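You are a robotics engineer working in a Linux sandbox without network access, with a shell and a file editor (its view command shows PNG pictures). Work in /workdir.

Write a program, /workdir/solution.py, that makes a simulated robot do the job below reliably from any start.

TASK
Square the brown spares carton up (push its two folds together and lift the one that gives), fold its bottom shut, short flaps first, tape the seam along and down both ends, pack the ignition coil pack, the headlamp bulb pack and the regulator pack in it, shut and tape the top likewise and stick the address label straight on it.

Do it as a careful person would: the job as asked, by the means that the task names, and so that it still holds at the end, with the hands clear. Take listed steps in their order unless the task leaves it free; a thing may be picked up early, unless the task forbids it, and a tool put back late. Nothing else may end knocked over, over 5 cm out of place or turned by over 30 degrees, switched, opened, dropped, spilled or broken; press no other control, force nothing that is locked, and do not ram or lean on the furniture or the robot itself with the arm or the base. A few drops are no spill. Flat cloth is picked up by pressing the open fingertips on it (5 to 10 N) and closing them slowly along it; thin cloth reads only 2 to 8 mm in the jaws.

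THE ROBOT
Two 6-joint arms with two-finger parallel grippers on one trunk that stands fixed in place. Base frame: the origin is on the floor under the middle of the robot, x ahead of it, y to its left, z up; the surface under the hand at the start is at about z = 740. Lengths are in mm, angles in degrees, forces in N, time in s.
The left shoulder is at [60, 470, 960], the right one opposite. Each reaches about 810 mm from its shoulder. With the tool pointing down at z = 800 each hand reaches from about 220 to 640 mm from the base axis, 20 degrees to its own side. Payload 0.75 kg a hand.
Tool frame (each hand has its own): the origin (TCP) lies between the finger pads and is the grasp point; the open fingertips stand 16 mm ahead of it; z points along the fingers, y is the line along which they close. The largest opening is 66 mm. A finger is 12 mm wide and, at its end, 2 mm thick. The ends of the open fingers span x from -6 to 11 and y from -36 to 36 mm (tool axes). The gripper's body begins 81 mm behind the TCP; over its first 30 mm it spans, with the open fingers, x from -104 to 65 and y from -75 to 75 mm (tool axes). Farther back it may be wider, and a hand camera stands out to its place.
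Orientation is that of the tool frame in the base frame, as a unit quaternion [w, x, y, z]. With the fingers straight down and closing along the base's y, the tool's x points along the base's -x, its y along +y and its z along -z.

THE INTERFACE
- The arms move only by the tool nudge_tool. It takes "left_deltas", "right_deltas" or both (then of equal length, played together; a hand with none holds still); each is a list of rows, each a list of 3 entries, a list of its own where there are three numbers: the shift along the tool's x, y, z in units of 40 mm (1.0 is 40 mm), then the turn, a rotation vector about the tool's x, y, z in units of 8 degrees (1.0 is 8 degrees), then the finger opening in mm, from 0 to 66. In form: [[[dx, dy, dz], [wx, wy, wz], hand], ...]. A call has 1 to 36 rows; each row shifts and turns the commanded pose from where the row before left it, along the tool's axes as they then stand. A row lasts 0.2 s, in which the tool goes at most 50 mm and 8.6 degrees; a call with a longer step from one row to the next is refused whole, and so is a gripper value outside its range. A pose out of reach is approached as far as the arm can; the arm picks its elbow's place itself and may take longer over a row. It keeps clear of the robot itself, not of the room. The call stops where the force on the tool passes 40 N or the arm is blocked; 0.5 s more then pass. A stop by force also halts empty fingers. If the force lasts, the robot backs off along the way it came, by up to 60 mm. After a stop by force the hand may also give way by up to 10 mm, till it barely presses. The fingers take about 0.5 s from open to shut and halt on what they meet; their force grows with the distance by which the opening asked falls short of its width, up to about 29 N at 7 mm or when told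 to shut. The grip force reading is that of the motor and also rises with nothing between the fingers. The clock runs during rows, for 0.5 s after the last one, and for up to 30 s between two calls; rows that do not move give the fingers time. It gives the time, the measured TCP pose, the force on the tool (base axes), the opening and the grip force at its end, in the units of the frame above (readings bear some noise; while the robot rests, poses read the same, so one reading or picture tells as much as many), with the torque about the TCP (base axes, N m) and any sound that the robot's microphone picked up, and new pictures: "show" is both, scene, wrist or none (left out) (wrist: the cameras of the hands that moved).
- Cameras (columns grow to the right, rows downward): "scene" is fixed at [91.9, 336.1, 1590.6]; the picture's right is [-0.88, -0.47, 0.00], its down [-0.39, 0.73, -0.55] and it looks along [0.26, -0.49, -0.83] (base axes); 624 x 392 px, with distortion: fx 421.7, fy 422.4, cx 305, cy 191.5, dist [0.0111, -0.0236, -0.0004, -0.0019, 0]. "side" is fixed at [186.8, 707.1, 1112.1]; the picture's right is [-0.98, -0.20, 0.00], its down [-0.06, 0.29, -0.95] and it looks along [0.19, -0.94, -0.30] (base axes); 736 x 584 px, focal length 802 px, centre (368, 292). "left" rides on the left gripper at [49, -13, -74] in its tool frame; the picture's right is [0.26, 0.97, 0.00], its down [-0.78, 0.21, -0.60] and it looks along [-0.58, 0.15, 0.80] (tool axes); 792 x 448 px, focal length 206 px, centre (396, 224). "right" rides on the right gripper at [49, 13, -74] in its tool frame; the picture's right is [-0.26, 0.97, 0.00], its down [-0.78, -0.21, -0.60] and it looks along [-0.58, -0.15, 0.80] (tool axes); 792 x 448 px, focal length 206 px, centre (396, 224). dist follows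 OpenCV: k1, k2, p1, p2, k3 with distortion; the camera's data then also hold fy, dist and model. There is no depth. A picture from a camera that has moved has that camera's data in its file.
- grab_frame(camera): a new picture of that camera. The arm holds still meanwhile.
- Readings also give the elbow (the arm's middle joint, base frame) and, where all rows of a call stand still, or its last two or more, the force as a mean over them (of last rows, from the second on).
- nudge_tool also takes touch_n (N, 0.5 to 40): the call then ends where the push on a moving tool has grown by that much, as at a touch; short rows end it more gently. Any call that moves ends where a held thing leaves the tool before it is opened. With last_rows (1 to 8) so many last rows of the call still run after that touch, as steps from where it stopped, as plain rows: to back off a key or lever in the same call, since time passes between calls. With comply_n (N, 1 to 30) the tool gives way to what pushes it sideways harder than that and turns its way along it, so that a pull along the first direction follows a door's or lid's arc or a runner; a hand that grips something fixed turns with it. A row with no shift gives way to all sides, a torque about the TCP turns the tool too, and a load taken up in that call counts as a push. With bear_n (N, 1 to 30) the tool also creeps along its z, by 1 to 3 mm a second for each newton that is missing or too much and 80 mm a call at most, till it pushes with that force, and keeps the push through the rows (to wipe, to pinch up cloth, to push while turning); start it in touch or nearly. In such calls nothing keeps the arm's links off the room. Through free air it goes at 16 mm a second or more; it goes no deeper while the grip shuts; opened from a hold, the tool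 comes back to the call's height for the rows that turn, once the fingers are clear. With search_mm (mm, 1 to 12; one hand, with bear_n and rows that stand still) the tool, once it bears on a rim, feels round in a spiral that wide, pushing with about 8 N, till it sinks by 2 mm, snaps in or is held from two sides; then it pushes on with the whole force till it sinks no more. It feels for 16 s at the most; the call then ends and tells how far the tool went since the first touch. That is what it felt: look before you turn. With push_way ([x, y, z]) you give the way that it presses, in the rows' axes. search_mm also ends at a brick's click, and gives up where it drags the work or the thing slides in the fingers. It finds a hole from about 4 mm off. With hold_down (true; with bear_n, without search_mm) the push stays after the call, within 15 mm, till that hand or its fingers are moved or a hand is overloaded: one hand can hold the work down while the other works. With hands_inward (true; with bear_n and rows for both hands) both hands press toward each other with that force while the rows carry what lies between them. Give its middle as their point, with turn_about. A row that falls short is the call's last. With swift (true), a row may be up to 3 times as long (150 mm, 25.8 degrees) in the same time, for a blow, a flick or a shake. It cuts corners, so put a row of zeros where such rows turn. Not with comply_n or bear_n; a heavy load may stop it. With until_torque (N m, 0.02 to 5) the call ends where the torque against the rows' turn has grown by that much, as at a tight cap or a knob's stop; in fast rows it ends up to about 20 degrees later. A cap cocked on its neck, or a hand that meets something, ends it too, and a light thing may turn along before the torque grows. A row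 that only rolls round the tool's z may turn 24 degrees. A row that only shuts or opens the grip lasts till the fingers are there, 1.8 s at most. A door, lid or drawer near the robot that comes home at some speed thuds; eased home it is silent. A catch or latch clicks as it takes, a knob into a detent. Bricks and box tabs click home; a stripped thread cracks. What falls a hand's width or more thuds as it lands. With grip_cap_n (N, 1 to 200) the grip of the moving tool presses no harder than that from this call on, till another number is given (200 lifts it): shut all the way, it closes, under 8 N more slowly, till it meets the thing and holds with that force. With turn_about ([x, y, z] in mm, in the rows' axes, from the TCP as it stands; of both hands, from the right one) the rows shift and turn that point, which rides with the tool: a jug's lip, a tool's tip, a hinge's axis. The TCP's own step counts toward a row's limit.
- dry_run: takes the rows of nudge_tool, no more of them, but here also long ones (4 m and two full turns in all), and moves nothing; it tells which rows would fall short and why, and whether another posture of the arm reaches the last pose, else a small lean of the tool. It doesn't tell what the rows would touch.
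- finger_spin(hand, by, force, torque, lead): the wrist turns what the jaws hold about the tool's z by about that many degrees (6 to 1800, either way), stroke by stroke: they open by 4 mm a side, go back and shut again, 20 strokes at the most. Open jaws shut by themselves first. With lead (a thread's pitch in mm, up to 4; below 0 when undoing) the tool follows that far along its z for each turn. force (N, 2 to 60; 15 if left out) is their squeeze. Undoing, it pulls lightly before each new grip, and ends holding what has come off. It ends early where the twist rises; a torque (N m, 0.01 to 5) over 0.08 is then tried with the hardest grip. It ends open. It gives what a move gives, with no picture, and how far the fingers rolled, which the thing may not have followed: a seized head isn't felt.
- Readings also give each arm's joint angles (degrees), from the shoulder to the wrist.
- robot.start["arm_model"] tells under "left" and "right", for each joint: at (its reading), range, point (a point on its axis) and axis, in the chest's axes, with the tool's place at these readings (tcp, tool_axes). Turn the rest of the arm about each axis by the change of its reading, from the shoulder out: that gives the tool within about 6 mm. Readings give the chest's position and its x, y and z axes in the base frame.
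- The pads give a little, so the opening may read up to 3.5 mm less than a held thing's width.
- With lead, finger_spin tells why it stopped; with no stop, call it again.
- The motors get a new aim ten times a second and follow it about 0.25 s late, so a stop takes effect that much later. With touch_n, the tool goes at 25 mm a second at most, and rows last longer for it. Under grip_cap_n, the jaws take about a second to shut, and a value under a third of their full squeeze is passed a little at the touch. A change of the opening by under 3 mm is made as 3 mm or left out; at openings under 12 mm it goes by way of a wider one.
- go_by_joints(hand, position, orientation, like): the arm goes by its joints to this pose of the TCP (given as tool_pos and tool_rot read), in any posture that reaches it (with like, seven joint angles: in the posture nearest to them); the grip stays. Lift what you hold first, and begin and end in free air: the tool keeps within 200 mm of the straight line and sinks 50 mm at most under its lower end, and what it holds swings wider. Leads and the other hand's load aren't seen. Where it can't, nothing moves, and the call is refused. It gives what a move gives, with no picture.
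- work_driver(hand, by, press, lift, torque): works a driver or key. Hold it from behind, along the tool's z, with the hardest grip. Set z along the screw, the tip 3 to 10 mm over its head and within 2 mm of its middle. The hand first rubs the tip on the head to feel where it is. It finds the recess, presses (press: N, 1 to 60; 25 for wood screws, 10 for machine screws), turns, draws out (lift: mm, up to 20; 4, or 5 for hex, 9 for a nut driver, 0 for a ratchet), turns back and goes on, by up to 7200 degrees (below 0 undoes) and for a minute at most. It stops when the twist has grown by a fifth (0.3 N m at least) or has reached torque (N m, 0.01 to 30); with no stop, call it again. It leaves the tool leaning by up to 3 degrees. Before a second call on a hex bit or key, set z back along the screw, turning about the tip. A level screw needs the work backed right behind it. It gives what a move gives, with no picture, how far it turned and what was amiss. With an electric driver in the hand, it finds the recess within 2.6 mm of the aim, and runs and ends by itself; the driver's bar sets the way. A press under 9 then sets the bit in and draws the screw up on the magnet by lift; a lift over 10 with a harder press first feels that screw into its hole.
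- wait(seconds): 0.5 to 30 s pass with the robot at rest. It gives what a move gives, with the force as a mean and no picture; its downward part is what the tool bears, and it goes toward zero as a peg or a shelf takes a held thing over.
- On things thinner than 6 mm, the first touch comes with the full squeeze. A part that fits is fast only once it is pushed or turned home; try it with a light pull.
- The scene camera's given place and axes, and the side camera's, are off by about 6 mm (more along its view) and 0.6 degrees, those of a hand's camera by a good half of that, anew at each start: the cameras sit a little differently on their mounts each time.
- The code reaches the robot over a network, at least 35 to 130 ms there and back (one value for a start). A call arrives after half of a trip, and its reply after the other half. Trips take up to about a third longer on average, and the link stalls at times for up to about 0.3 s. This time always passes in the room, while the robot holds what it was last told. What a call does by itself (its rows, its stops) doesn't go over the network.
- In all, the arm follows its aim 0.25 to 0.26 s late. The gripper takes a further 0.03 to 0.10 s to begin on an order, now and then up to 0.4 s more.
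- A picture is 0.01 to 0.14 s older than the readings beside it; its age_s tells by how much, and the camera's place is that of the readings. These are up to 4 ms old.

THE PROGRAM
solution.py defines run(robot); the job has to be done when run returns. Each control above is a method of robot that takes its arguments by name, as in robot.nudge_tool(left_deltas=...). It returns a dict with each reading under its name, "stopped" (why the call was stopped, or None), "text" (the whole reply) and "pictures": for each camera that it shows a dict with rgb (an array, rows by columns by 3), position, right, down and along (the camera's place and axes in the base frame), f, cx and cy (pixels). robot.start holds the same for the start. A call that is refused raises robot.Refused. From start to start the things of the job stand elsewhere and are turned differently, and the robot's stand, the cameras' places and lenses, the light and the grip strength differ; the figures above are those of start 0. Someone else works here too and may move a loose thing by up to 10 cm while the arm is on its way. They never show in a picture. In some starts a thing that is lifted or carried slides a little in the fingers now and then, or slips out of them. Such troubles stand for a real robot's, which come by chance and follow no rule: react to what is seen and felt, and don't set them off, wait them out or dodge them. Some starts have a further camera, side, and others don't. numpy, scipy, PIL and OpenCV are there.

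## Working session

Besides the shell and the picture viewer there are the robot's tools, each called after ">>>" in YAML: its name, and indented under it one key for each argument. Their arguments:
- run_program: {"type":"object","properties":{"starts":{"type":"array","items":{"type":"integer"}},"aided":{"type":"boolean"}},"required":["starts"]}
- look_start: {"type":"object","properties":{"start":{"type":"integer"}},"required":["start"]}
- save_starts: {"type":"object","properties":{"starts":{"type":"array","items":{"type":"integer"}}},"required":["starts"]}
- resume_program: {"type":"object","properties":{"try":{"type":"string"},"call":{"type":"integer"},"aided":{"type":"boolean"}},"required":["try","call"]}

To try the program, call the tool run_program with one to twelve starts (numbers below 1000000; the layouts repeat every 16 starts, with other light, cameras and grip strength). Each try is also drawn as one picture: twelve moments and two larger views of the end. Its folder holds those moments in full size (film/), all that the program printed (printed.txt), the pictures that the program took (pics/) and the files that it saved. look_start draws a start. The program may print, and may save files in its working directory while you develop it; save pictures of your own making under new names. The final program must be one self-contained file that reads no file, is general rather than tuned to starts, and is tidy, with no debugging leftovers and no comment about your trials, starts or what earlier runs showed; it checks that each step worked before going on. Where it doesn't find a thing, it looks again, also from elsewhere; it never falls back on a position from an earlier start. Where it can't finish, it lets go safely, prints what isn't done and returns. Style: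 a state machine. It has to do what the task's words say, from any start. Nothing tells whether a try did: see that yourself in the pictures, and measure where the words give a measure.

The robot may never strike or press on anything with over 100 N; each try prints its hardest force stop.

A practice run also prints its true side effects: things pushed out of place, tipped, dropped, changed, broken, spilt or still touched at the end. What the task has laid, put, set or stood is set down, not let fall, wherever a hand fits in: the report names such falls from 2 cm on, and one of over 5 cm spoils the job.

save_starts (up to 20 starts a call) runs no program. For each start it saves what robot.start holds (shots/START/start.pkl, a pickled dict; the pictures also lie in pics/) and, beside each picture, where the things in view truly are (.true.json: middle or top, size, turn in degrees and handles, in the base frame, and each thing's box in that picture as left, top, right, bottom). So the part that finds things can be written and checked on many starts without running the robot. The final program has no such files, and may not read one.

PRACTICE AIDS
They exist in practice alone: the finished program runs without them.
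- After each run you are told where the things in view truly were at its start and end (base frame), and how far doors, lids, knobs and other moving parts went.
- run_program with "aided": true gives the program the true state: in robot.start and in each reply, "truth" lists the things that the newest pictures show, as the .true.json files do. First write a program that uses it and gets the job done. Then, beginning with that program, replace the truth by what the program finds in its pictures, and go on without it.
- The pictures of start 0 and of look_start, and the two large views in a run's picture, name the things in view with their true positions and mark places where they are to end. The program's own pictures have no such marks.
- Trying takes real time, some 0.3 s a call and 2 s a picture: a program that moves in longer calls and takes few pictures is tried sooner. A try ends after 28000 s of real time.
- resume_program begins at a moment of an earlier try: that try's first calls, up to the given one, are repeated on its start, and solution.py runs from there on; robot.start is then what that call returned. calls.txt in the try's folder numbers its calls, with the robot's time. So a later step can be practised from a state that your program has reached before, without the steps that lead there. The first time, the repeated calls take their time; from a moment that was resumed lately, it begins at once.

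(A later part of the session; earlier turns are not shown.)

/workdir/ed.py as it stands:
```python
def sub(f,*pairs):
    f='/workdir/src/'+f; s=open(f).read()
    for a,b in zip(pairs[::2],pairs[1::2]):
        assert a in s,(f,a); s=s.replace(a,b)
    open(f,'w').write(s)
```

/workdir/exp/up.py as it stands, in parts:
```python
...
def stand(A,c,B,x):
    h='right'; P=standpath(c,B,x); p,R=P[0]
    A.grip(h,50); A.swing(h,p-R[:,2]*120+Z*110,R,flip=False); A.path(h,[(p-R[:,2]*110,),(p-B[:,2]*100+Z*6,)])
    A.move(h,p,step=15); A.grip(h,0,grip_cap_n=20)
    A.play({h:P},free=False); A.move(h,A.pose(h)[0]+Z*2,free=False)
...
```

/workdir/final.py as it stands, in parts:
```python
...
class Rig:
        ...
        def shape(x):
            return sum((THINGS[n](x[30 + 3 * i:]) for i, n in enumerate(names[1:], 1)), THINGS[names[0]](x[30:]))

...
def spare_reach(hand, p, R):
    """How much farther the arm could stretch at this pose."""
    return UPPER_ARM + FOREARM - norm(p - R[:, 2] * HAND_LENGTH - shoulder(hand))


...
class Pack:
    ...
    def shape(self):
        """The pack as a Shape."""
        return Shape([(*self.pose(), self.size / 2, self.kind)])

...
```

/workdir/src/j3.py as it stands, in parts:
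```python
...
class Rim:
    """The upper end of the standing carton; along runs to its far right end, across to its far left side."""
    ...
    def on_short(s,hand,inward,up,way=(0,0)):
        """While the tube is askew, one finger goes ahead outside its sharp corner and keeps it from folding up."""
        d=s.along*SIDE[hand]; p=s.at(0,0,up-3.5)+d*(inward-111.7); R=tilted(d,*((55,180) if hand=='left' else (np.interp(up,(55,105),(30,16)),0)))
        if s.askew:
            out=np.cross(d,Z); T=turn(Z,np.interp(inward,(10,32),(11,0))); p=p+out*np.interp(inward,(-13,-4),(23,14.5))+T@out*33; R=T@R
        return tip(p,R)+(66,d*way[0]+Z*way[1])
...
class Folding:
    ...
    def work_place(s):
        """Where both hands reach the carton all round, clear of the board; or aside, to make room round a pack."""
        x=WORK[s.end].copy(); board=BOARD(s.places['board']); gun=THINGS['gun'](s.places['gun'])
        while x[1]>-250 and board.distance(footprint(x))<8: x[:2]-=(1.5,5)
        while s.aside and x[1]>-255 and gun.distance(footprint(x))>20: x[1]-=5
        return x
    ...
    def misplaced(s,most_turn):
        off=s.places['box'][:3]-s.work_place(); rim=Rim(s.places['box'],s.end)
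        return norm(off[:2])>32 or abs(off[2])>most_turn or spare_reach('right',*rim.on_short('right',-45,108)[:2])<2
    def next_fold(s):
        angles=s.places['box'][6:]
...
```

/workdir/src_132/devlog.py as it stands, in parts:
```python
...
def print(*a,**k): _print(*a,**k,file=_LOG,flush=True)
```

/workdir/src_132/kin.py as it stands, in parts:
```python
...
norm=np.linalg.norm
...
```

```bash
cd /workdir && for s in 71 75 77 67; do echo == $s; sed -n '/== upend/,$p' $(ls -d runs/*_start$s | tail -1)/log.txt | cut -c1-160 | tail -20; done
```

```text
== 71
== upend call 119 t=179 real=265
   found 124 [358.1, -258.4, -76.4, 83.7] [1.  1.2] 0.56
   T u0 c 360 -265 818 l -76/0 hz 0.00 th 84 B 0/-9/0/0 T 1/0/0/0 | l e -2 1 4 f 1 -2 -2 g66 r e 0 2 -1 f 1 0 -1 g3
   T u1 c 398 -253 867 l -77/0 hz -1.00 th 80 B 0/0/0/0 T 1/0/0/0 | l e -2 1 5 f 1 -2 -3 g66 r e 0 0 -2 f 2 1 1 g3
== place_box call 132 t=200 real=290
== short_flaps call 137 t=207 real=299
   found 141 [362.0, -177.7, -46.7, 79.9, 0.1, 2.5, 9.7, -3.2] [0.8 0.8] 0.63
   T  c 363 -176 866 l -47/0 hz -1.00 th 80 B 0/0/0/0 T 1/-/0/0 | l e -2 1 -1 f 0 0 -1 g66 r e 2 1 -3 f 1 0 0 g66
   T s4 c 359 -180 866 l -45/-0 hz -1.00 th 88 B 0/0/18/14 T 1/0/0/0 | l e -9 -5 -1 f 5 -5 -1 g66 r e 5 -9 -3 f -4 4 0 g66
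   T s6 c 358 -178 866 l -45/-0 hz -1.00 th 89 B 0/0/32/28 T 1/1/0/0 | l e -10 -5 -3 f 4 -4 -2 g66 r e 4 -9 -2 f -3 4 -1 g66
   T s9 c 360 -178 866 l -45/-0 hz -1.00 th 90 B 0/1/54/48 T 0/2/0/0 | l e -10 -3 -1 f 5 -4 -1 g66 r e 4 -9 -2 f -4 4 -2 g66
   T sh c 361 -177 866 l -45/-0 hz -1.00 th 90 B 0/1/92/85 T 0/2/0/0 | l e -5 -4 0 f 1 1 -4 g66 r e 4 -7 1 f -2 3 -6 g66
   found 164 [354.7, -172.6, -47.0, 87.5, 2.6, 2.9, 4.7, 41.9] [0.8 0.8] 0.53
   T  c 358 -170 866 l -47/-0 hz -1.00 th 88 B 0/1/47/43 T 0/2/0/0 | l e -1 -2 -6 f 0 1 1 g66 r e -1 0 0 f -1 0 1 g66
== crease_short call 161 t=230 real=340
== end call 165 t=230 real=340
== 75
== upend call 42 t=99 real=144
   found 47 [374.8, -219.8, -98.3, 83.5] [0.9 1.1] 0.59
   T u0 c 369 -227 818 l -100/-0 hz -0.01 th 83 B 0/-10/0/0 T 1/0/0/0 | l e -3 4 0 f 0 0 -1 g66 r e 1 0 -2 f -2 -1 0 g3
   T u1 c 394 -229 868 l -98/1 hz -1.00 th 81 B 0/0/0/0 T 1/0/0/0 | l e -3 5 0 f 0 0 -2 g66 r e 0 0 -2 f 1 0 1 g3
== place_box call 55 t=119 real=173
== short_flaps call 60 t=126 real=182
   found 64 [352.5, -172.4, -45.9, 81.1, -2.3, -0.6, 6.8, 0.7] [0.8 0.9] 0.53
   T  c 347 -172 866 l -46/-0 hz -1.00 th 81 B 0/0/0/0 T 1/-/0/0 | l e -3 3 -1 f 0 0 -2 g66 r e 0 1 -3 f 0 -1 1 g66
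   T s4 c 342 -175 866 l -46/-0 hz -1.00 th 88 B 0/0/15/14 T 1/-/0/0 | l e -8 -2 -2 f 3 -1 -1 g66 r e 5 -10 -2 f -4 4 -1 g66
   T s6 c 342 -175 866 l -46/-0 hz -1.00 th 88 B 0/0/29/28 T 1/-/0/0 | l e -8 -2 -3 f 4 -3 -1 g66 r e 3 -9 -2 f -2 5 -2 g66
   T s9 c 344 -175 866 l -45/0 hz -1.00 th 89 B 0/1/50/46 T 1/-/0/0 | l e -8 -1 -1 f 4 -2 -3 g66 r e 4 -10 -1 f -4 4 -4 g66
   T sh c 344 -174 866 l -45/0 hz -1.00 th 89 B 0/1/92/84 T 0/-/0/0 | l e -4 -2 0 f 1 0 -6 g66 r e 4 -7 0 f -2 2 -5 g66
   found 87 [346.7, -168.5, -45.9, 86.2, 0.6, 0.3, 36.3, 48.9] [0.8 0.8] 0.63
   T  c 343 -168 866 l -47/0 hz -1.00 th 87 B 0/1/47/42 T 0/-/0/0 | l e 0 3 -5 f -1 2 1 g66 r e -3 -1 1 f -1 -1 2 g66
== crease_short call 84 t=150 real=229
== end call 88 t=150 real=229
== 77
== upend call 57 t=132 real=204
   found 62 [375.1, -242.0, -72.2, 83.8] [0.9 1. ] 0.62
   T u0 c 381 -255 819 l -73/0 hz -0.02 th 83 B 0/-9/0/0 T 1/0/0/0 | l e 0 0 5 f 3 -5 -3 g66 r e 1 -1 -1 f -5 -2 1 g3
   T u1 c 399 -243 869 l -72/0 hz -1.00 th 79 B 0/1/0/0 T -/1/0/0 | l e 0 0 6 f 3 -6 -4 g66 r e 1 0 -2 f -1 0 1 g3
== place_box call 70 t=152 real=231
== short_flaps call 75 t=159 real=239
   found 79 [365.1, -177.7, -47.1, 80.9, 0.1, 2.3, 7.8, 5.8] [0.8 0.9] 0.58
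   T  c 361 -179 866 l -46/0 hz -1.00 th 79 B 0/0/0/0 T 1/-/0/0 | l e -5 -2 1 f 1 -2 -1 g66 r e 0 -1 -3 f 0 0 1 g66
   T s4 c 362 -184 866 l -46/-0 hz -1.00 th 86 B 0/0/14/13 T 1/1/0/0 | l e -7 -1 0 f 4 -3 -1 g66 r e 4 -7 -1 f -3 4 -2 g66
   T s6 c 363 -185 866 l -45/0 hz -1.00 th 86 B 0/0/26/26 T 1/1/0/0 | l e -7 -1 -3 f 4 -3 -1 g66 r e 4 -7 -1 f -2 4 -2 g66
   T s9 c 364 -186 866 l -45/-0 hz -1.00 th 87 B 1/1/48/46 T 1/1/0/0 | l e -7 -2 -1 f 4 -3 -2 g66 r e 4 -7 -1 f -2 4 -4 g66
   T sh c 366 -185 866 l -44/0 hz -1.00 th 87 B 0/0/89/80 T 0/2/0/0 | l e -4 -3 2 f 0 3 -5 g66 r e 4 -5 2 f -1 2 -6 g66
   found 102 [359.3, -176.1, -46.5, 86.2, 2.5, 1.6, 12.0, 46.8] [0.8 0.8] 0.63
   T  c 364 -180 866 l -47/0 hz -1.00 th 87 B 0/0/45/40 T 0/-/0/0 | l e 0 2 -4 f 0 1 1 g66 r e 0 -1 2 f 2 2 -2 g66
== crease_short call 99 t=182 real=280
== end call 103 t=182 real=280
== 67
== upend call 42 t=98 real=142
   found 47 [446.1, -218.1, -85.0, 82.9] [0.9 1.1] 0.63
   T u0 c 442 -228 819 l -86/0 hz -0.02 th 83 B 0/-9/0/0 T 1/0/0/0 | l e -4 4 -5 f 0 -1 1 g66 r e 2 1 -1 f -6 -3 2 g3
   T u1 c 392 -227 867 l -86/-0 hz -1.00 th 79 B 0/1/0/0 T -/1/0/0 | l e -4 4 -4 f 0 -1 1 g66 r e 0 -1 -2 f 1 0 1 g3
== place_box call 55 t=119 real=171
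== short_flaps call 60 t=126 real=180
   found 64 [354.4, -169.2, -46.3, 77.6, 0.6, 0.4, 6.1, 2.2] [0.8 0.9] 0.56
   T  c 350 -172 866 l -47/-0 hz -1.00 th 79 B 0/0/0/0 T 1/1/0/0 | l e -6 1 0 f 1 -1 -2 g66 r e 0 -1 -3 f 0 0 1 g66
   T s4 c 347 -174 866 l -45/-0 hz -1.00 th 84 B 0/1/16/14 T 1/1/0/0 | l e -9 -2 -1 f 5 -5 -2 g66 r e 5 -7 -2 f -4 3 -1 g66
   T s6 c 346 -174 866 l -45/0 hz -1.00 th 85 B 0/0/30/26 T 1/1/0/0 | l e -8 -2 -4 f 4 -3 -2 g66 r e 6 -8 -2 f -3 5 -3 g66
   T s9 c 348 -176 866 l -45/-0 hz -1.00 th 86 B -1/-1/44/43 T 1/0/0/0 | l e -11 -2 2 f 7 -9 -5 g66 r e 7 -11 1 f -4 6 -6 g66
   T sh c 350 -177 866 l -44/0 hz -1.00 th 87 B -1/0/86/84 T 0/1/0/0 | l e -7 -4 4 f 2 -3 -8 g66 r e 6 -8 0 f -3 3 -5 g66
   found 87 [350.4, -169.7, -46.4, 85.9, 4.8, 1.0, 10.8, 49.1] [0.8 0.8] 0.62
   T  c 350 -171 866 l -48/0 hz -1.00 th 87 B 0/0/43/42 T 0/-/0/0 | l e 0 0 -5 f 0 -1 1 g66 r e -1 0 0 f 0 0 0 g66
== crease_short call 84 t=148 real=228
== end call 88 t=148 real=228
```

```bash
cd /workdir; rm -rf src_137; cp -r src src_137; python3 tidy.py -v && cp final.py solution.py && python3 -m py_compile solution.py && wc -l solution.py && grep -n "def upending_path" -A32 solution.py && grep -n "def let_go" -A22 solution.py && grep -n "def misplaced" -A10 solution.py && grep -n "splay" solution.py info.txt names.py
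```

```text
unused globals []
2696 lines, longest 122
2695 solution.py
1215:def upending_path(x, skew):
1216-    """Poses of a hand that comes in, pinches the upper wall at its near crease and rolls the lying tube onto its far end.
1217-
1218-    The tube is drawn nearer meanwhile, but not all the way until its near flap has risen above the robot's stand."""
1219-    along = heading(x[2])
1220-    away = np.cross(Z, along)
1221-    edge = lying(x).C[3] * [1, 1, 0] + Z * TABLE + away * 126
1222-    grip = Z * 155.3 - away * 178
1223-    roll = []
1224-    way = edge[0] - 321.5
1225-    early = np.clip(x[0] - 126 * away[0] - 110 * abs(along[0]) - 205, 0, way / 2)
1226-    for i in range(26):
1227-        share = np.interp(i, (0, 6, 15, 25), (0, 0.3, 0.45, 1))
1228-        rolled = rotation(-along * 90 * share)
1229-        tilt = np.radians(np.interp(share, (0.7, 1), (15, 0)))
1230-        slide = Z * 4 * np.sin(np.pi * share) - away * np.interp(i, (0, 6, 15), (0, early, way))
1231-        roll.append(tip(edge + slide + rolled @ grip,
1232-                        rolled @ turn(Z, skew) @ frame(away * np.cos(tilt) - Z * np.sin(tilt), along)))
1233-    p, R = roll[0]
1234-    return ([(p - R[:, 2] * 120 + Z * 110, R), (p - R[:, 2] * 110, R), (p - turn(Z, skew) @ away * 100 + Z * 6, R)]
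1235-            + roll)
1236-
1237-
1238-def upending_plan(x):
1239-    """That path, with the hand as nearly straight ahead of the tube as its joints allow."""
1240-    return max(
1241-        (upending_path(x, skew) for skew in (0, -10, 10, -20)), key=lambda path: min(8, slack('right', path)))
1242-
1243-
1244-class Erecting:
1245-    """From the flat carton to a tube that stands bottom up."""
1246-
1247-    def obstacles(self):
2622:    def let_go(self):
2623-        """Take all push off and back the hands away; what is being carried stays in the hand."""
2624-        arms = self.arms
2625-        arms.both(*[[arms.pose(hand) + (None, ZERO)] for hand in SIDE], free=())
2626-        for hand in SIDE:
2627-            if arms.laden(hand):
2628-                continue
2629-            if arms.gap[hand] == 0 and arms.opening(hand) > 1:
2630-                arms.grip(hand, min(66, arms.opening(hand) + 20), 200)
2631-            p, R = arms.goal[hand]
2632-            backs = [(p - R[:, 2] * far + Z * 5, R) for far in (100, 60, 30, 15)]
2633-            backs = [w for w in backs if slack(hand, [w]) > 0 and spare_reach(hand, *w) > 8]
2634-            if backs and lowest(p, R) < 1010:
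2635-                arms.path(hand, backs[:1], 15, free=())
2636-
2637-    def lay_down(self, hand):
2638-        """Lower a pack until something bears it, and open the hand."""
2639-        arms = self.arms
2640-        for _ in range(30):
2641-            arms.shift(hand, -Z * 8, 8, ())
2642-            if arms.error(hand)[2] > 7:
2643-                break
2644-        arms.carry(hand)
1675:    def misplaced(self, most_turn):
1676-        """Whether the carton stands too far from the place of work, or turned by more than that."""
1677-        off = self.places['box'][:3] - self.work_place()
1678-        rim = Rim(self.places['box'], self.end)
1679-        return norm(off[:2]) > 32 or abs(off[2]) > most_turn or spare_reach(
1680-            'right', *rim.on_short('right', -45, 108)[:2]) < 2
1681-
1682-    def next_fold(self):
1683-        """The state that the short flaps' angles call for."""
1684-        angles = self.places['box'][6:]
1685-        return ('crease_short' if ((angles > FOLDED) & (angles < CREASED)).any() else 'short_flaps'
```

```bash
cd /workdir && python3 - <<'E'
from ed import sub
sub('j3.py',"""        off=s.places['box'][:3]-s.work_place(); rim=Rim(s.places['box'],s.end)
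        return norm(off[:2])>32 or abs(off[2])>most_turn or spare_reach('right',*rim.on_short('right',-45,108)[:2])<2
""","""        off=s.places['box'][:3]-s.work_place(); farthest=Rim(s.places['box'],s.end).on_short('right',-45,108)[:2]
        return norm(off[:2])>32 or abs(off[2])>most_turn or spare_reach('right',*farthest)<2
""")
sub('j2.py','''    """Poses of a hand that comes in, pinches the upper wall at its near crease and rolls the lying tube onto its far end.

    The tube is drawn nearer meanwhile, but not all the way until its near flap has risen above the robot's stand."""
''','''    """Poses of a hand that comes in, pinches the upper wall at its near crease and rolls the tube onto its far end.

    The tube is drawn nearer meanwhile, but not all the way until its near flap has risen above the robot's stand."""
''')
E
ls runs/133_start68/film; python3 -c "
import cv2; print(cv2.imread('runs/133_start68/film.png').shape)"
```

```text
00_0s.png
01_80s.png
02_168s.png
03_221s.png
04_373s.png
05_473s.png
06_570s.png
07_666s.png
08_800s.png
09_855s.png
10_923s.png
11_951s.png
(1000, 1280, 3)
```

View /workdir/runs/133_start68/film.png

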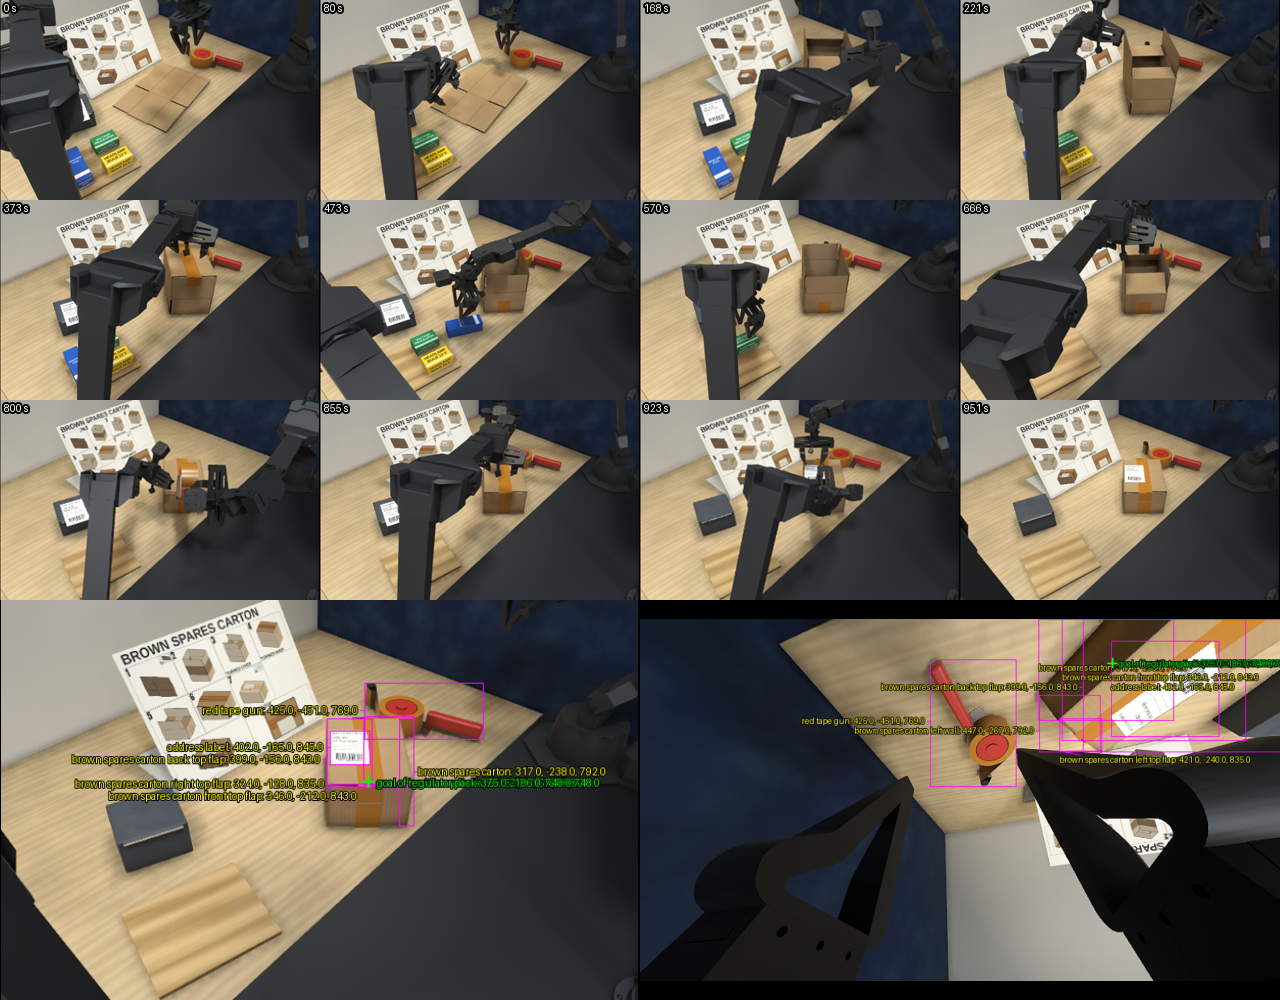

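```bash
cd /workdir && cat > ends.py <<'E'
import sys,glob,cv2,numpy as np
# ends.py RUN: last film frame of each start, cropped round the carton
ims=[]
for d in sorted(glob.glob(f'runs/{sys.argv[1]}_start*')):
    im=cv2.imread(sorted(glob.glob(d+'/film/*.png'))[-1]); h,w=im.shape[:2]; f=im.astype(float)
    m=cv2.erode(((f.min(2)>150)&(np.ptp(f,axis=2)<45)).astype('u1'),None)
    x0,y0=int(w*.35),int(h*.12); c=im[y0:y0+int(h*.68),x0:x0+int(w*.5)]; c=cv2.resize(c,(400,340),interpolation=cv2.INTER_CUBIC); cv2.putText(c,d.split('_')[-1],(3,16),0,.6,(0,255,255),2); ims.append(c)
while len(ims)%4: ims.append(ims[0]*0)
cv2.imwrite('v/m.png',np.vstack([np.hstack(ims[i:i+4]) for i in range(0,len(ims),4)]))
E
python3 ends.py 133; python3 tidy.py -v && cp final.py solution.py && python3 -m py_compile solution.py
```

```text
unused globals []
2695 lines, longest 118
```

View /workdir/v/m.png

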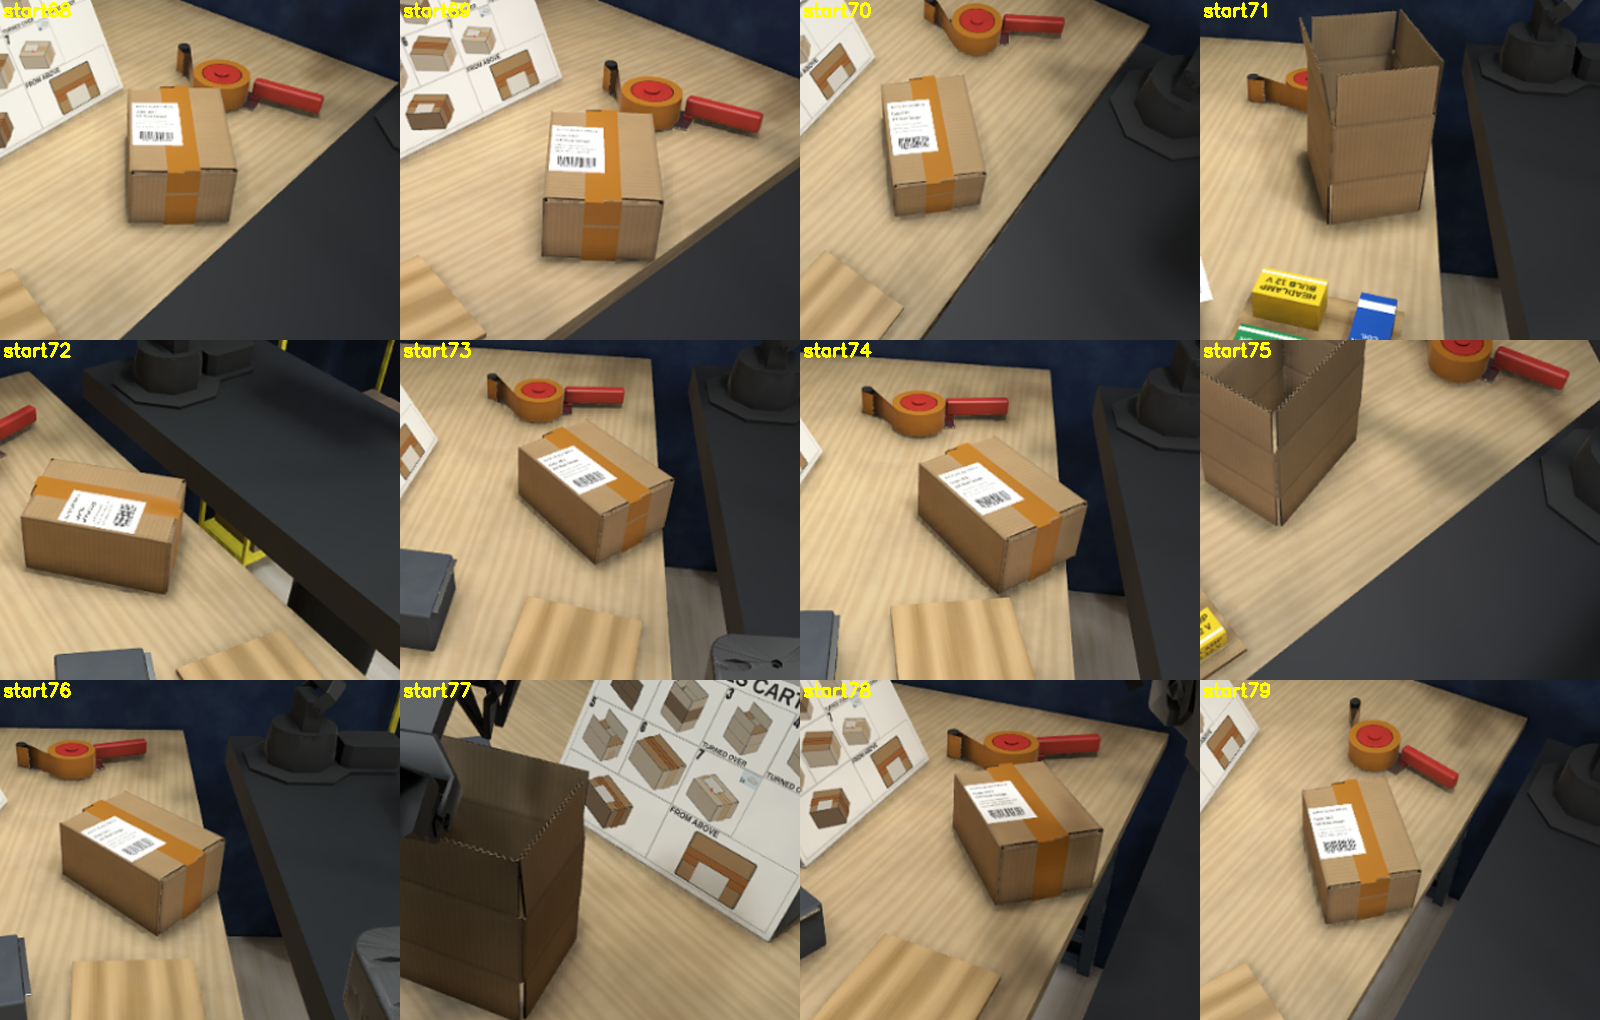

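>>> run_program:
  starts: [80,81,82,83,84,85,86,87,88,89,90,91]

```text
start 80: the program ran to its end; ended at 880 s after 448 calls; force stops 0; side effects: none; picture: runs/138_start80/film.png
truly, at the start (base frame, mm): brown spares carton middle [387.0, -150.0, 742.0], turned -90.0 degrees; ignition coil pack middle [332.0, 198.0, 770.0], turned -90.0 degrees; brown spares carton inside top [342.0, -150.0, 818.0], turned -90.0 degrees; headlamp bulb pack middle [287.0, 90.0, 771.0], turned -90.0 degrees; regulator pack middle [377.0, 90.0, 767.0], turned -90.0 degrees; address label middle [506.0, 120.0, 815.0], turned -90.0 degrees; brown spares carton left wall middle [387.0, -115.0, 748.0], turned to 2.0 degrees (shut 90.0, open 0.0); brown spares carton back wall middle [387.0, -300.0, 751.0], turned to 178.0 degrees (shut 90.0, open 0.0); brown spares carton front bottom flap middle [298.0, -150.0, 742.0], turned to 0.0 degrees (shut 90.0, open 0.0); brown spares carton left bottom flap middle [302.0, -115.0, 748.0], turned to 0.0 degrees (shut 90.0, open 0.0); brown spares carton back bottom flap middle [298.0, -300.0, 751.0], turned to 0.0 degrees (shut 90.0, open 0.0); brown spares carton front top flap middle [476.0, -150.0, 742.0], turned to 0.0 degrees (shut 90.0, open 0.0); brown spares carton left top flap middle [472.0, -115.0, 748.0], turned to 0.0 degrees (shut 90.0, open 0.0); brown spares carton back top flap middle [476.0, -300.0, 751.0], turned to 0.0 degrees (shut 90.0, open 0.0); small goods board middle [332.0, 130.0, 744.0], turned -90.0 degrees; brown spares carton right bottom flap middle [302.0, -335.0, 744.0], turned to -0.0 degrees (shut 90.0, open 0.0)
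truly, at the end (base frame, mm): brown spares carton middle [333.0, -240.0, 792.0], turned 135.0 degrees; ignition coil pack middle [369.0, -160.0, 767.0], turned -44.0 degrees; brown spares carton inside top [387.0, -186.0, 748.0], turned 135.0 degrees; headlamp bulb pack middle [415.0, -183.0, 768.0], turned -134.0 degrees; regulator pack middle [400.0, -167.0, 808.0], turned -133.0 degrees; address label middle [412.0, -160.0, 845.0], turned -136.0 degrees; brown spares carton front top flap middle [360.0, -213.0, 843.0], turned to 90.3 degrees (shut 90.0, open 0.0); red tape gun middle [426.0, -549.0, 769.0], turned 11.0 degrees; brown spares carton left top flap middle [436.0, -237.0, 836.0], turned to 94.6 degrees (shut 90.0, open 0.0); brown spares carton left wall middle [464.0, -263.0, 792.0], turned to 87.4 degrees (shut 90.0, open 0.0); brown spares carton back top flap middle [410.0, -154.0, 843.0], turned to 90.4 degrees (shut 90.0, open 0.0); brown spares carton right top flap middle [334.0, -130.0, 836.0], turned to 95.0 degrees (shut 90.0, open 0.0); brown spares carton front bottom flap middle [360.0, -213.0, 742.0], turned to 90.0 degrees (shut 90.0, open 0.0); brown spares carton left bottom flap middle [436.0, -237.0, 745.0], turned to 89.7 degrees (shut 90.0, open 0.0); yellow patch lead middle [556.0, 540.0, 742.0]
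truly, parts that move: brown spares carton left wall turns from 90 (shut) to 0 (open) degrees: 2 at the start, 2 to 135 on the way, 87.4 at the end; brown spares carton back wall turns from 90 (shut) to 0 (open) degrees: 178 at the start, 45 to 178 on the way, 92.6 at the end; brown spares carton front bottom flap turns from 90 (shut) to 0 (open) degrees: 0 at the start, 0 to 90.5 on the way, 90 at the end; brown spares carton left bottom flap turns from 90 (shut) to 0 (open) degrees: 0 at the start, 0 to 172 on the way, 89.7 at the end; brown spares carton back bottom flap turns from 90 (shut) to 0 (open) degrees: 0 at the start, -7.6 to 90.4 on the way, 90 at the end; brown spares carton front top flap turns from 90 (shut) to 0 (open) degrees: 0 at the start, 0 to 90.5 on the way, 90.3 at the end; brown spares carton left top flap turns from 90 (shut) to 0 (open) degrees: 0 at the start, 0 to 172 on the way, 94.6 at the end; brown spares carton back top flap turns from 90 (shut) to 0 (open) degrees: 0 at the start, -2.5 to 90.4 on the way, 90.4 at the end
pack: a finger has come down on the pack
The job is done.

start 81: the program crashed; ended at 843 s after 437 calls; force stops 0; side effects: none; picture: runs/138_start81/film.png
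truly, at the start (base frame, mm): brown spares carton middle [440.0, -147.0, 742.0], turned -103.0 degrees; ignition coil pack middle [372.0, 278.0, 770.0], turned -84.0 degrees; brown spares carton inside top [397.0, -137.0, 818.0], turned -103.0 degrees; headlamp bulb pack middle [339.0, 166.0, 771.0], turned -84.0 degrees; regulator pack middle [429.0, 176.0, 767.0], turned -84.0 degrees; address label middle [546.0, 183.0, 815.0], turned -94.0 degrees; small goods board middle [379.0, 210.0, 744.0], turned -84.0 degrees; brown spares carton front bottom flap middle [354.0, -127.0, 742.0], turned to 0.0 degrees (shut 90.0, open 0.0); brown spares carton left bottom flap middle [365.0, -93.0, 748.0], turned to 0.0 degrees (shut 90.0, open 0.0); brown spares carton left wall middle [448.0, -112.0, 748.0], turned to 2.0 degrees (shut 90.0, open 0.0); brown spares carton back bottom flap middle [321.0, -273.0, 751.0], turned to 0.0 degrees (shut 90.0, open 0.0); brown spares carton back wall middle [407.0, -293.0, 751.0], turned to 178.0 degrees (shut 90.0, open 0.0); label feeder middle [571.0, 181.0, 777.0], turned -94.0 degrees; brown spares carton right bottom flap middle [317.0, -308.0, 744.0], turned to -0.0 degrees (shut 90.0, open 0.0); brown spares carton front top flap middle [527.0, -166.0, 742.0], turned to 0.0 degrees (shut 90.0, open 0.0); brown spares carton left top flap middle [531.0, -131.0, 748.0], turned to 0.0 degrees (shut 90.0, open 0.0)
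truly, at the end (base frame, mm): brown spares carton middle [326.0, -239.0, 792.0], turned 132.0 degrees; ignition coil pack middle [371.0, -157.0, 767.0], turned 134.0 degrees; brown spares carton inside top [383.0, -188.0, 748.0], turned 132.0 degrees; headlamp bulb pack middle [413.0, -188.0, 768.0], turned 43.0 degrees; regulator pack middle [398.0, -170.0, 807.0], turned 45.0 degrees; address label middle [546.0, 183.0, 815.0], turned -94.0 degrees; brown spares carton left top flap middle [429.0, -241.0, 835.0], turned to 96.3 degrees (shut 90.0, open 0.0); brown spares carton back top flap middle [407.0, -157.0, 843.0], turned to 90.4 degrees (shut 90.0, open 0.0); brown spares carton front top flap middle [354.0, -214.0, 843.0], turned to 90.4 degrees (shut 90.0, open 0.0); brown spares carton left wall middle [456.0, -268.0, 792.0], turned to 87.4 degrees (shut 90.0, open 0.0); brown spares carton right top flap middle [332.0, -130.0, 836.0], turned to 95.1 degrees (shut 90.0, open 0.0); brown spares carton right wall middle [305.0, -103.0, 792.0], turned to 87.4 degrees (shut 90.0, open 0.0); brown spares carton back wall middle [435.0, -131.0, 792.0], turned to 92.6 degrees (shut 90.0, open 0.0); brown spares carton left bottom flap middle [429.0, -241.0, 745.0], turned to 89.7 degrees (shut 90.0, open 0.0); brown spares carton back bottom flap middle [407.0, -157.0, 742.0], turned to 90.0 degrees (shut 90.0, open 0.0); brown spares carton front bottom flap middle [354.0, -214.0, 742.0], turned to 90.0 degrees (shut 90.0, open 0.0)
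truly, parts that move: brown spares carton front bottom flap turns from 90 (shut) to 0 (open) degrees: 0 at the start, -0.3 to 90.4 on the way, 90 at the end; brown spares carton left bottom flap turns from 90 (shut) to 0 (open) degrees: 0 at the start, 0 to 172 on the way, 89.7 at the end; brown spares carton left wall turns from 90 (shut) to 0 (open) degrees: 2 at the start, 2 to 135 on the way, 87.4 at the end; brown spares carton back bottom flap turns from 90 (shut) to 0 (open) degrees: 0 at the start, -8.9 to 90.5 on the way, 90 at the end; brown spares carton back wall turns from 90 (shut) to 0 (open) degrees: 178 at the start, 45 to 178 on the way, 92.6 at the end; brown spares carton right bottom flap turns from 90 (shut) to 0 (open) degrees: -0 at the start, -0 to 172 on the way, 89.7 at the end; brown spares carton front top flap turns from 90 (shut) to 0 (open) degrees: 0 at the start, -0.7 to 90.5 on the way, 90.4 at the end; brown spares carton left top flap turns from 90 (shut) to 0 (open) degrees: 0 at the start, 0 to 172 on the way, 96.3 at the end
Traceback (most recent call last):
  File "solution.py", line 2694, in run
    Job(robot).work()
    ~~~~~~~~~~~~~~~^^
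  File "solution.py", line 2689, in work
    self.step()
    ~~~~~~~~~^^
  File "solution.py", line 2674, in step
    self.state = getattr(self, self.state)()
                 ~~~~~~~~~~~~~~~~~~~~~~~~~^^
  File "solution.py", line 2520, in take_label
    self.skew = min(range(-24, 25, 6),
                ~~~^^^^^^^^^^^^^^^^^^^
  File "solution.py", line 2521, in <lambda>
    key=lambda skew: abs(skew) + 100 * (not -163 < inverse(hand, *at_feeder(x, skew))[3] < 0))
                                                   ~~~~~~~~~~~~~~~~~~~~~~~~~~~~~~~~~~^^^
TypeError: 'NoneType' object is not subscriptable

start 82: the program ran to its end; ended at 910 s after 451 calls; force stops 0; side effects: none; picture: runs/138_start82/film.png
truly, at the start (base frame, mm): brown spares carton middle [412.0, -101.0, 742.0], turned -97.0 degrees; ignition coil pack middle [395.0, 219.0, 770.0], turned -92.0 degrees; brown spares carton inside top [367.0, -96.0, 818.0], turned -97.0 degrees; headlamp bulb pack middle [345.0, 113.0, 771.0], turned -92.0 degrees; regulator pack middle [435.0, 109.0, 767.0], turned -92.0 degrees; address label middle [591.0, 197.0, 815.0], turned -118.0 degrees; small goods board middle [392.0, 151.0, 744.0], turned -92.0 degrees; brown spares carton back wall middle [393.0, -250.0, 751.0], turned to 178.0 degrees (shut 90.0, open 0.0); brown spares carton back bottom flap middle [305.0, -239.0, 751.0], turned to 0.0 degrees (shut 90.0, open 0.0); brown spares carton left wall middle [416.0, -66.0, 748.0], turned to 2.0 degrees (shut 90.0, open 0.0); brown spares carton front bottom flap middle [324.0, -90.0, 742.0], turned to 0.0 degrees (shut 90.0, open 0.0); brown spares carton left bottom flap middle [332.0, -56.0, 748.0], turned to 0.0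 degrees (shut 90.0, open 0.0); brown spares carton back top flap middle [482.0, -261.0, 751.0], turned to 0.0 degrees (shut 90.0, open 0.0); brown spares carton front top flap middle [500.0, -112.0, 742.0], turned to 0.0 degrees (shut 90.0, open 0.0); brown spares carton left top flap middle [500.0, -77.0, 748.0], turned to 0.0 degrees (shut 90.0, open 0.0); label feeder middle [614.0, 185.0, 777.0], turned -118.0 degrees
truly, at the end (base frame, mm): brown spares carton middle [325.0, -238.0, 792.0], turned 132.0 degrees; ignition coil pack middle [367.0, -161.0, 767.0], turned 133.0 degrees; brown spares carton inside top [383.0, -187.0, 748.0], turned 132.0 degrees; headlamp bulb pack middle [412.0, -188.0, 768.0], turned -138.0 degrees; regulator pack middle [399.0, -170.0, 808.0], turned 45.0 degrees; address label middle [408.0, -163.0, 845.0], turned -139.0 degrees; brown spares carton front top flap middle [354.0, -213.0, 843.0], turned to 90.3 degrees (shut 90.0, open 0.0); brown spares carton left top flap middle [428.0, -241.0, 837.0], turned to 93.1 degrees (shut 90.0, open 0.0); red tape gun middle [477.0, -528.0, 769.0], turned 15.0 degrees; brown spares carton left wall middle [455.0, -268.0, 792.0], turned to 87.4 degrees (shut 90.0, open 0.0); brown spares carton back top flap middle [407.0, -157.0, 843.0], turned to 90.4 degrees (shut 90.0, open 0.0); brown spares carton right top flap middle [333.0, -129.0, 836.0], turned to 94.7 degrees (shut 90.0, open 0.0); brown spares carton front bottom flap middle [354.0, -213.0, 742.0], turned to 90.0 degrees (shut 90.0, open 0.0); brown spares carton left bottom flap middle [428.0, -241.0, 745.0], turned to 89.7 degrees (shut 90.0, open 0.0)
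truly, parts that move: brown spares carton back wall turns from 90 (shut) to 0 (open) degrees: 178 at the start, 45 to 178 on the way, 92.6 at the end; brown spares carton back bottom flap turns from 90 (shut) to 0 (open) degrees: 0 at the start, -8.4 to 90.4 on the way, 90 at the end; brown spares carton left wall turns from 90 (shut) to 0 (open) degrees: 2 at the start, 2 to 135 on the way, 87.4 at the end; brown spares carton front bottom flap turns from 90 (shut) to 0 (open) degrees: 0 at the start, 0 to 90.5 on the way, 90 at the end; brown spares carton left bottom flap turns from 90 (shut) to 0 (open) degrees: 0 at the start, 0 to 172 on the way, 89.7 at the end; brown spares carton back top flap turns from 90 (shut) to 0 (open) degrees: 0 at the start, -2.7 to 90.4 on the way, 90.4 at the end; brown spares carton front top flap turns from 90 (shut) to 0 (open) degrees: 0 at the start, -0.8 to 90.5 on the way, 90.3 at the end; brown spares carton left top flap turns from 90 (shut) to 0 (open) degrees: 0 at the start, 0 to 172 on the way, 93.1 at the end
The job is done.

start 83: the program ran to its end; ended at 900 s after 455 calls; force stops 0; side effects: none; picture: runs/138_start83/film.png
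truly, at the start (base frame, mm): brown spares carton middle [432.0, -141.0, 742.0], turned -85.0 degrees; ignition coil pack middle [382.0, 248.0, 770.0], turned -90.0 degrees; brown spares carton inside top [388.0, -145.0, 818.0], turned -85.0 degrees; headlamp bulb pack middle [337.0, 140.0, 771.0], turned -90.0 degrees; regulator pack middle [427.0, 140.0, 767.0], turned -90.0 degrees; address label middle [590.0, 170.0, 815.0], turned -83.0 degrees; brown spares carton left bottom flap middle [345.0, -113.0, 748.0], turned to 0.0 degrees (shut 90.0, open 0.0); brown spares carton front bottom flap middle [344.0, -149.0, 742.0], turned to 0.0 degrees (shut 90.0, open 0.0); brown spares carton left wall middle [430.0, -106.0, 748.0], turned to 2.0 degrees (shut 90.0, open 0.0); small goods board middle [382.0, 180.0, 744.0], turned -90.0 degrees; brown spares carton back bottom flap middle [356.0, -298.0, 751.0], turned to 0.0 degrees (shut 90.0, open 0.0); brown spares carton left top flap middle [514.0, -99.0, 748.0], turned to 0.0 degrees (shut 90.0, open 0.0); brown spares carton back wall middle [445.0, -291.0, 751.0], turned to 178.0 degrees (shut 90.0, open 0.0); brown spares carton front top flap middle [521.0, -134.0, 742.0], turned to 0.0 degrees (shut 90.0, open 0.0); brown spares carton back top flap middle [533.0, -283.0, 751.0], turned to 0.0 degrees (shut 90.0, open 0.0); label feeder middle [616.0, 173.0, 777.0], turned -83.0 degrees
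truly, at the end (base frame, mm): brown spares carton middle [318.0, -246.0, 792.0], turned 133.0 degrees; ignition coil pack middle [358.0, -169.0, 767.0], turned 134.0 degrees; brown spares carton inside top [374.0, -194.0, 748.0], turned 133.0 degrees; headlamp bulb pack middle [404.0, -193.0, 768.0], turned 44.0 degrees; regulator pack middle [387.0, -173.0, 808.0], turned -134.0 degrees; address label middle [399.0, -168.0, 845.0], turned -137.0 degrees; brown spares carton front top flap middle [346.0, -220.0, 843.0], turned to 90.3 degrees (shut 90.0, open 0.0); brown spares carton left top flap middle [421.0, -246.0, 836.0], turned to 94.1 degrees (shut 90.0, open 0.0); red tape gun middle [444.0, -550.0, 769.0], turned 8.0 degrees; brown spares carton left wall middle [449.0, -273.0, 792.0], turned to 87.5 degrees (shut 90.0, open 0.0); brown spares carton back top flap middle [398.0, -163.0, 843.0], turned to 90.4 degrees (shut 90.0, open 0.0); brown spares carton right top flap middle [323.0, -137.0, 836.0], turned to 94.8 degrees (shut 90.0, open 0.0); brown spares carton front bottom flap middle [346.0, -220.0, 742.0], turned to 90.0 degrees (shut 90.0, open 0.0); brown spares carton left bottom flap middle [421.0, -246.0, 745.0], turned to 89.7 degrees (shut 90.0, open 0.0); small goods board middle [382.0, 180.0, 744.0], turned -90.0 degrees
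truly, parts that move: brown spares carton left bottom flap turns from 90 (shut) to 0 (open) degrees: 0 at the start, 0 to 172 on the way, 89.7 at the end; brown spares carton front bottom flap turns from 90 (shut) to 0 (open) degrees: 0 at the start, 0 to 90.4 on the way, 90 at the end; brown spares carton left wall turns from 90 (shut) to 0 (open) degrees: 2 at the start, 2 to 135 on the way, 87.5 at the end; brown spares carton back bottom flap turns from 90 (shut) to 0 (open) degrees: 0 at the start, -8.7 to 90.4 on the way, 90 at the end; brown spares carton left top flap turns from 90 (shut) to 0 (open) degrees: 0 at the start, 0 to 172 on the way, 94.1 at the end; brown spares carton back wall turns from 90 (shut) to 0 (open) degrees: 178 at the start, 45 to 178 on the way, 92.5 at the end; brown spares carton front top flap turns from 90 (shut) to 0 (open) degrees: 0 at the start, -0.1 to 90.4 on the way, 90.3 at the end; brown spares carton back top flap turns from 90 (shut) to 0 (open) degrees: 0 at the start, -4.3 to 90.5 on the way, 90.4 at the end
The job is done.

start 84: the program ran to its end; ended at 991 s after 484 calls; force stops 0; side effects: none; picture: runs/138_start84/film.png
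truly, at the start (base frame, mm): brown spares carton middle [420.0, -65.0, 742.0], turned -81.0 degrees; ignition coil pack middle [370.0, 322.0, 770.0], turned -104.0 degrees; brown spares carton inside top [376.0, -72.0, 818.0], turned -81.0 degrees; headlamp bulb pack middle [300.0, 229.0, 771.0], turned -104.0 degrees; regulator pack middle [387.0, 207.0, 767.0], turned -104.0 degrees; address label middle [534.0, 213.0, 815.0], turned -111.0 degrees; brown spares carton left bottom flap middle [331.0, -44.0, 748.0], turned to 0.0 degrees (shut 90.0, open 0.0); brown spares carton front bottom flap middle [333.0, -79.0, 742.0], turned to 0.0 degrees (shut 90.0, open 0.0); brown spares carton left wall middle [415.0, -31.0, 748.0], turned to 2.0 degrees (shut 90.0, open 0.0); brown spares carton back bottom flap middle [355.0, -227.0, 751.0], turned to 0.0 degrees (shut 90.0, open 0.0); small goods board middle [353.0, 256.0, 744.0], turned -104.0 degrees; brown spares carton back wall middle [443.0, -214.0, 751.0], turned to 178.0 degrees (shut 90.0, open 0.0); brown spares carton left top flap middle [499.0, -18.0, 748.0], turned to 0.0 degrees (shut 90.0, open 0.0); brown spares carton front top flap middle [508.0, -52.0, 742.0], turned to 0.0 degrees (shut 90.0, open 0.0); label feeder middle [558.0, 204.0, 777.0], turned -111.0 degrees; brown spares carton back top flap middle [531.0, -200.0, 751.0], turned to 0.0 degrees (shut 90.0, open 0.0)
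truly, at the end (base frame, mm): brown spares carton middle [321.0, -243.0, 792.0], turned 132.0 degrees; ignition coil pack middle [357.0, -169.0, 767.0], turned -47.0 degrees; brown spares carton inside top [378.0, -191.0, 748.0], turned 132.0 degrees; headlamp bulb pack middle [404.0, -192.0, 768.0], turned -137.0 degrees; regulator pack middle [386.0, -175.0, 808.0], turned -135.0 degrees; address label middle [404.0, -170.0, 845.0], turned -138.0 degrees; red tape gun middle [426.0, -451.0, 769.0], turned 14.0 degrees; brown spares carton front top flap middle [349.0, -217.0, 843.0], turned to 90.3 degrees (shut 90.0, open 0.0); brown spares carton left top flap middle [424.0, -245.0, 836.0], turned to 95.1 degrees (shut 90.0, open 0.0); brown spares carton left wall middle [451.0, -272.0, 792.0], turned to 87.6 degrees (shut 90.0, open 0.0); small goods board middle [353.0, 256.0, 744.0], turned -104.0 degrees; brown spares carton back top flap middle [403.0, -161.0, 843.0], turned to 90.4 degrees (shut 90.0, open 0.0); brown spares carton right top flap middle [328.0, -133.0, 836.0], turned to 95.1 degrees (shut 90.0, open 0.0); brown spares carton front bottom flap middle [349.0, -217.0, 742.0], turned to 90.0 degrees (shut 90.0, open 0.0); brown spares carton left bottom flap middle [424.0, -245.0, 745.0], turned to 89.7 degrees (shut 90.0, open 0.0)
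truly, parts that move: brown spares carton left bottom flap turns from 90 (shut) to 0 (open) degrees: 0 at the start, 0 to 172 on the way, 89.7 at the end; brown spares carton front bottom flap turns from 90 (shut) to 0 (open) degrees: 0 at the start, -2.5 to 90.5 on the way, 90 at the end; brown spares carton left wall turns from 90 (shut) to 0 (open) degrees: 2 at the start, 2 to 135 on the way, 87.6 at the end; brown spares carton back bottom flap turns from 90 (shut) to 0 (open) degrees: 0 at the start, -8.4 to 90.5 on the way, 90 at the end; brown spares carton back wall turns from 90 (shut) to 0 (open) degrees: 178 at the start, 45 to 178 on the way, 92.4 at the end; brown spares carton left top flap turns from 90 (shut) to 0 (open) degrees: 0 at the start, 0 to 172 on the way, 95.1 at the end; brown spares carton front top flap turns from 90 (shut) to 0 (open) degrees: 0 at the start, -0.9 to 90.5 on the way, 90.3 at the end; brown spares carton back top flap turns from 90 (shut) to 0 (open) degrees: 0 at the start, -2.9 to 90.5 on the way, 90.4 at the end
take_gun: what was held has left the fingers
The job is done.

start 85: the program ran to its end; ended at 906 s after 464 calls; force stops 0; side effects: none; picture: runs/138_start85/film.png
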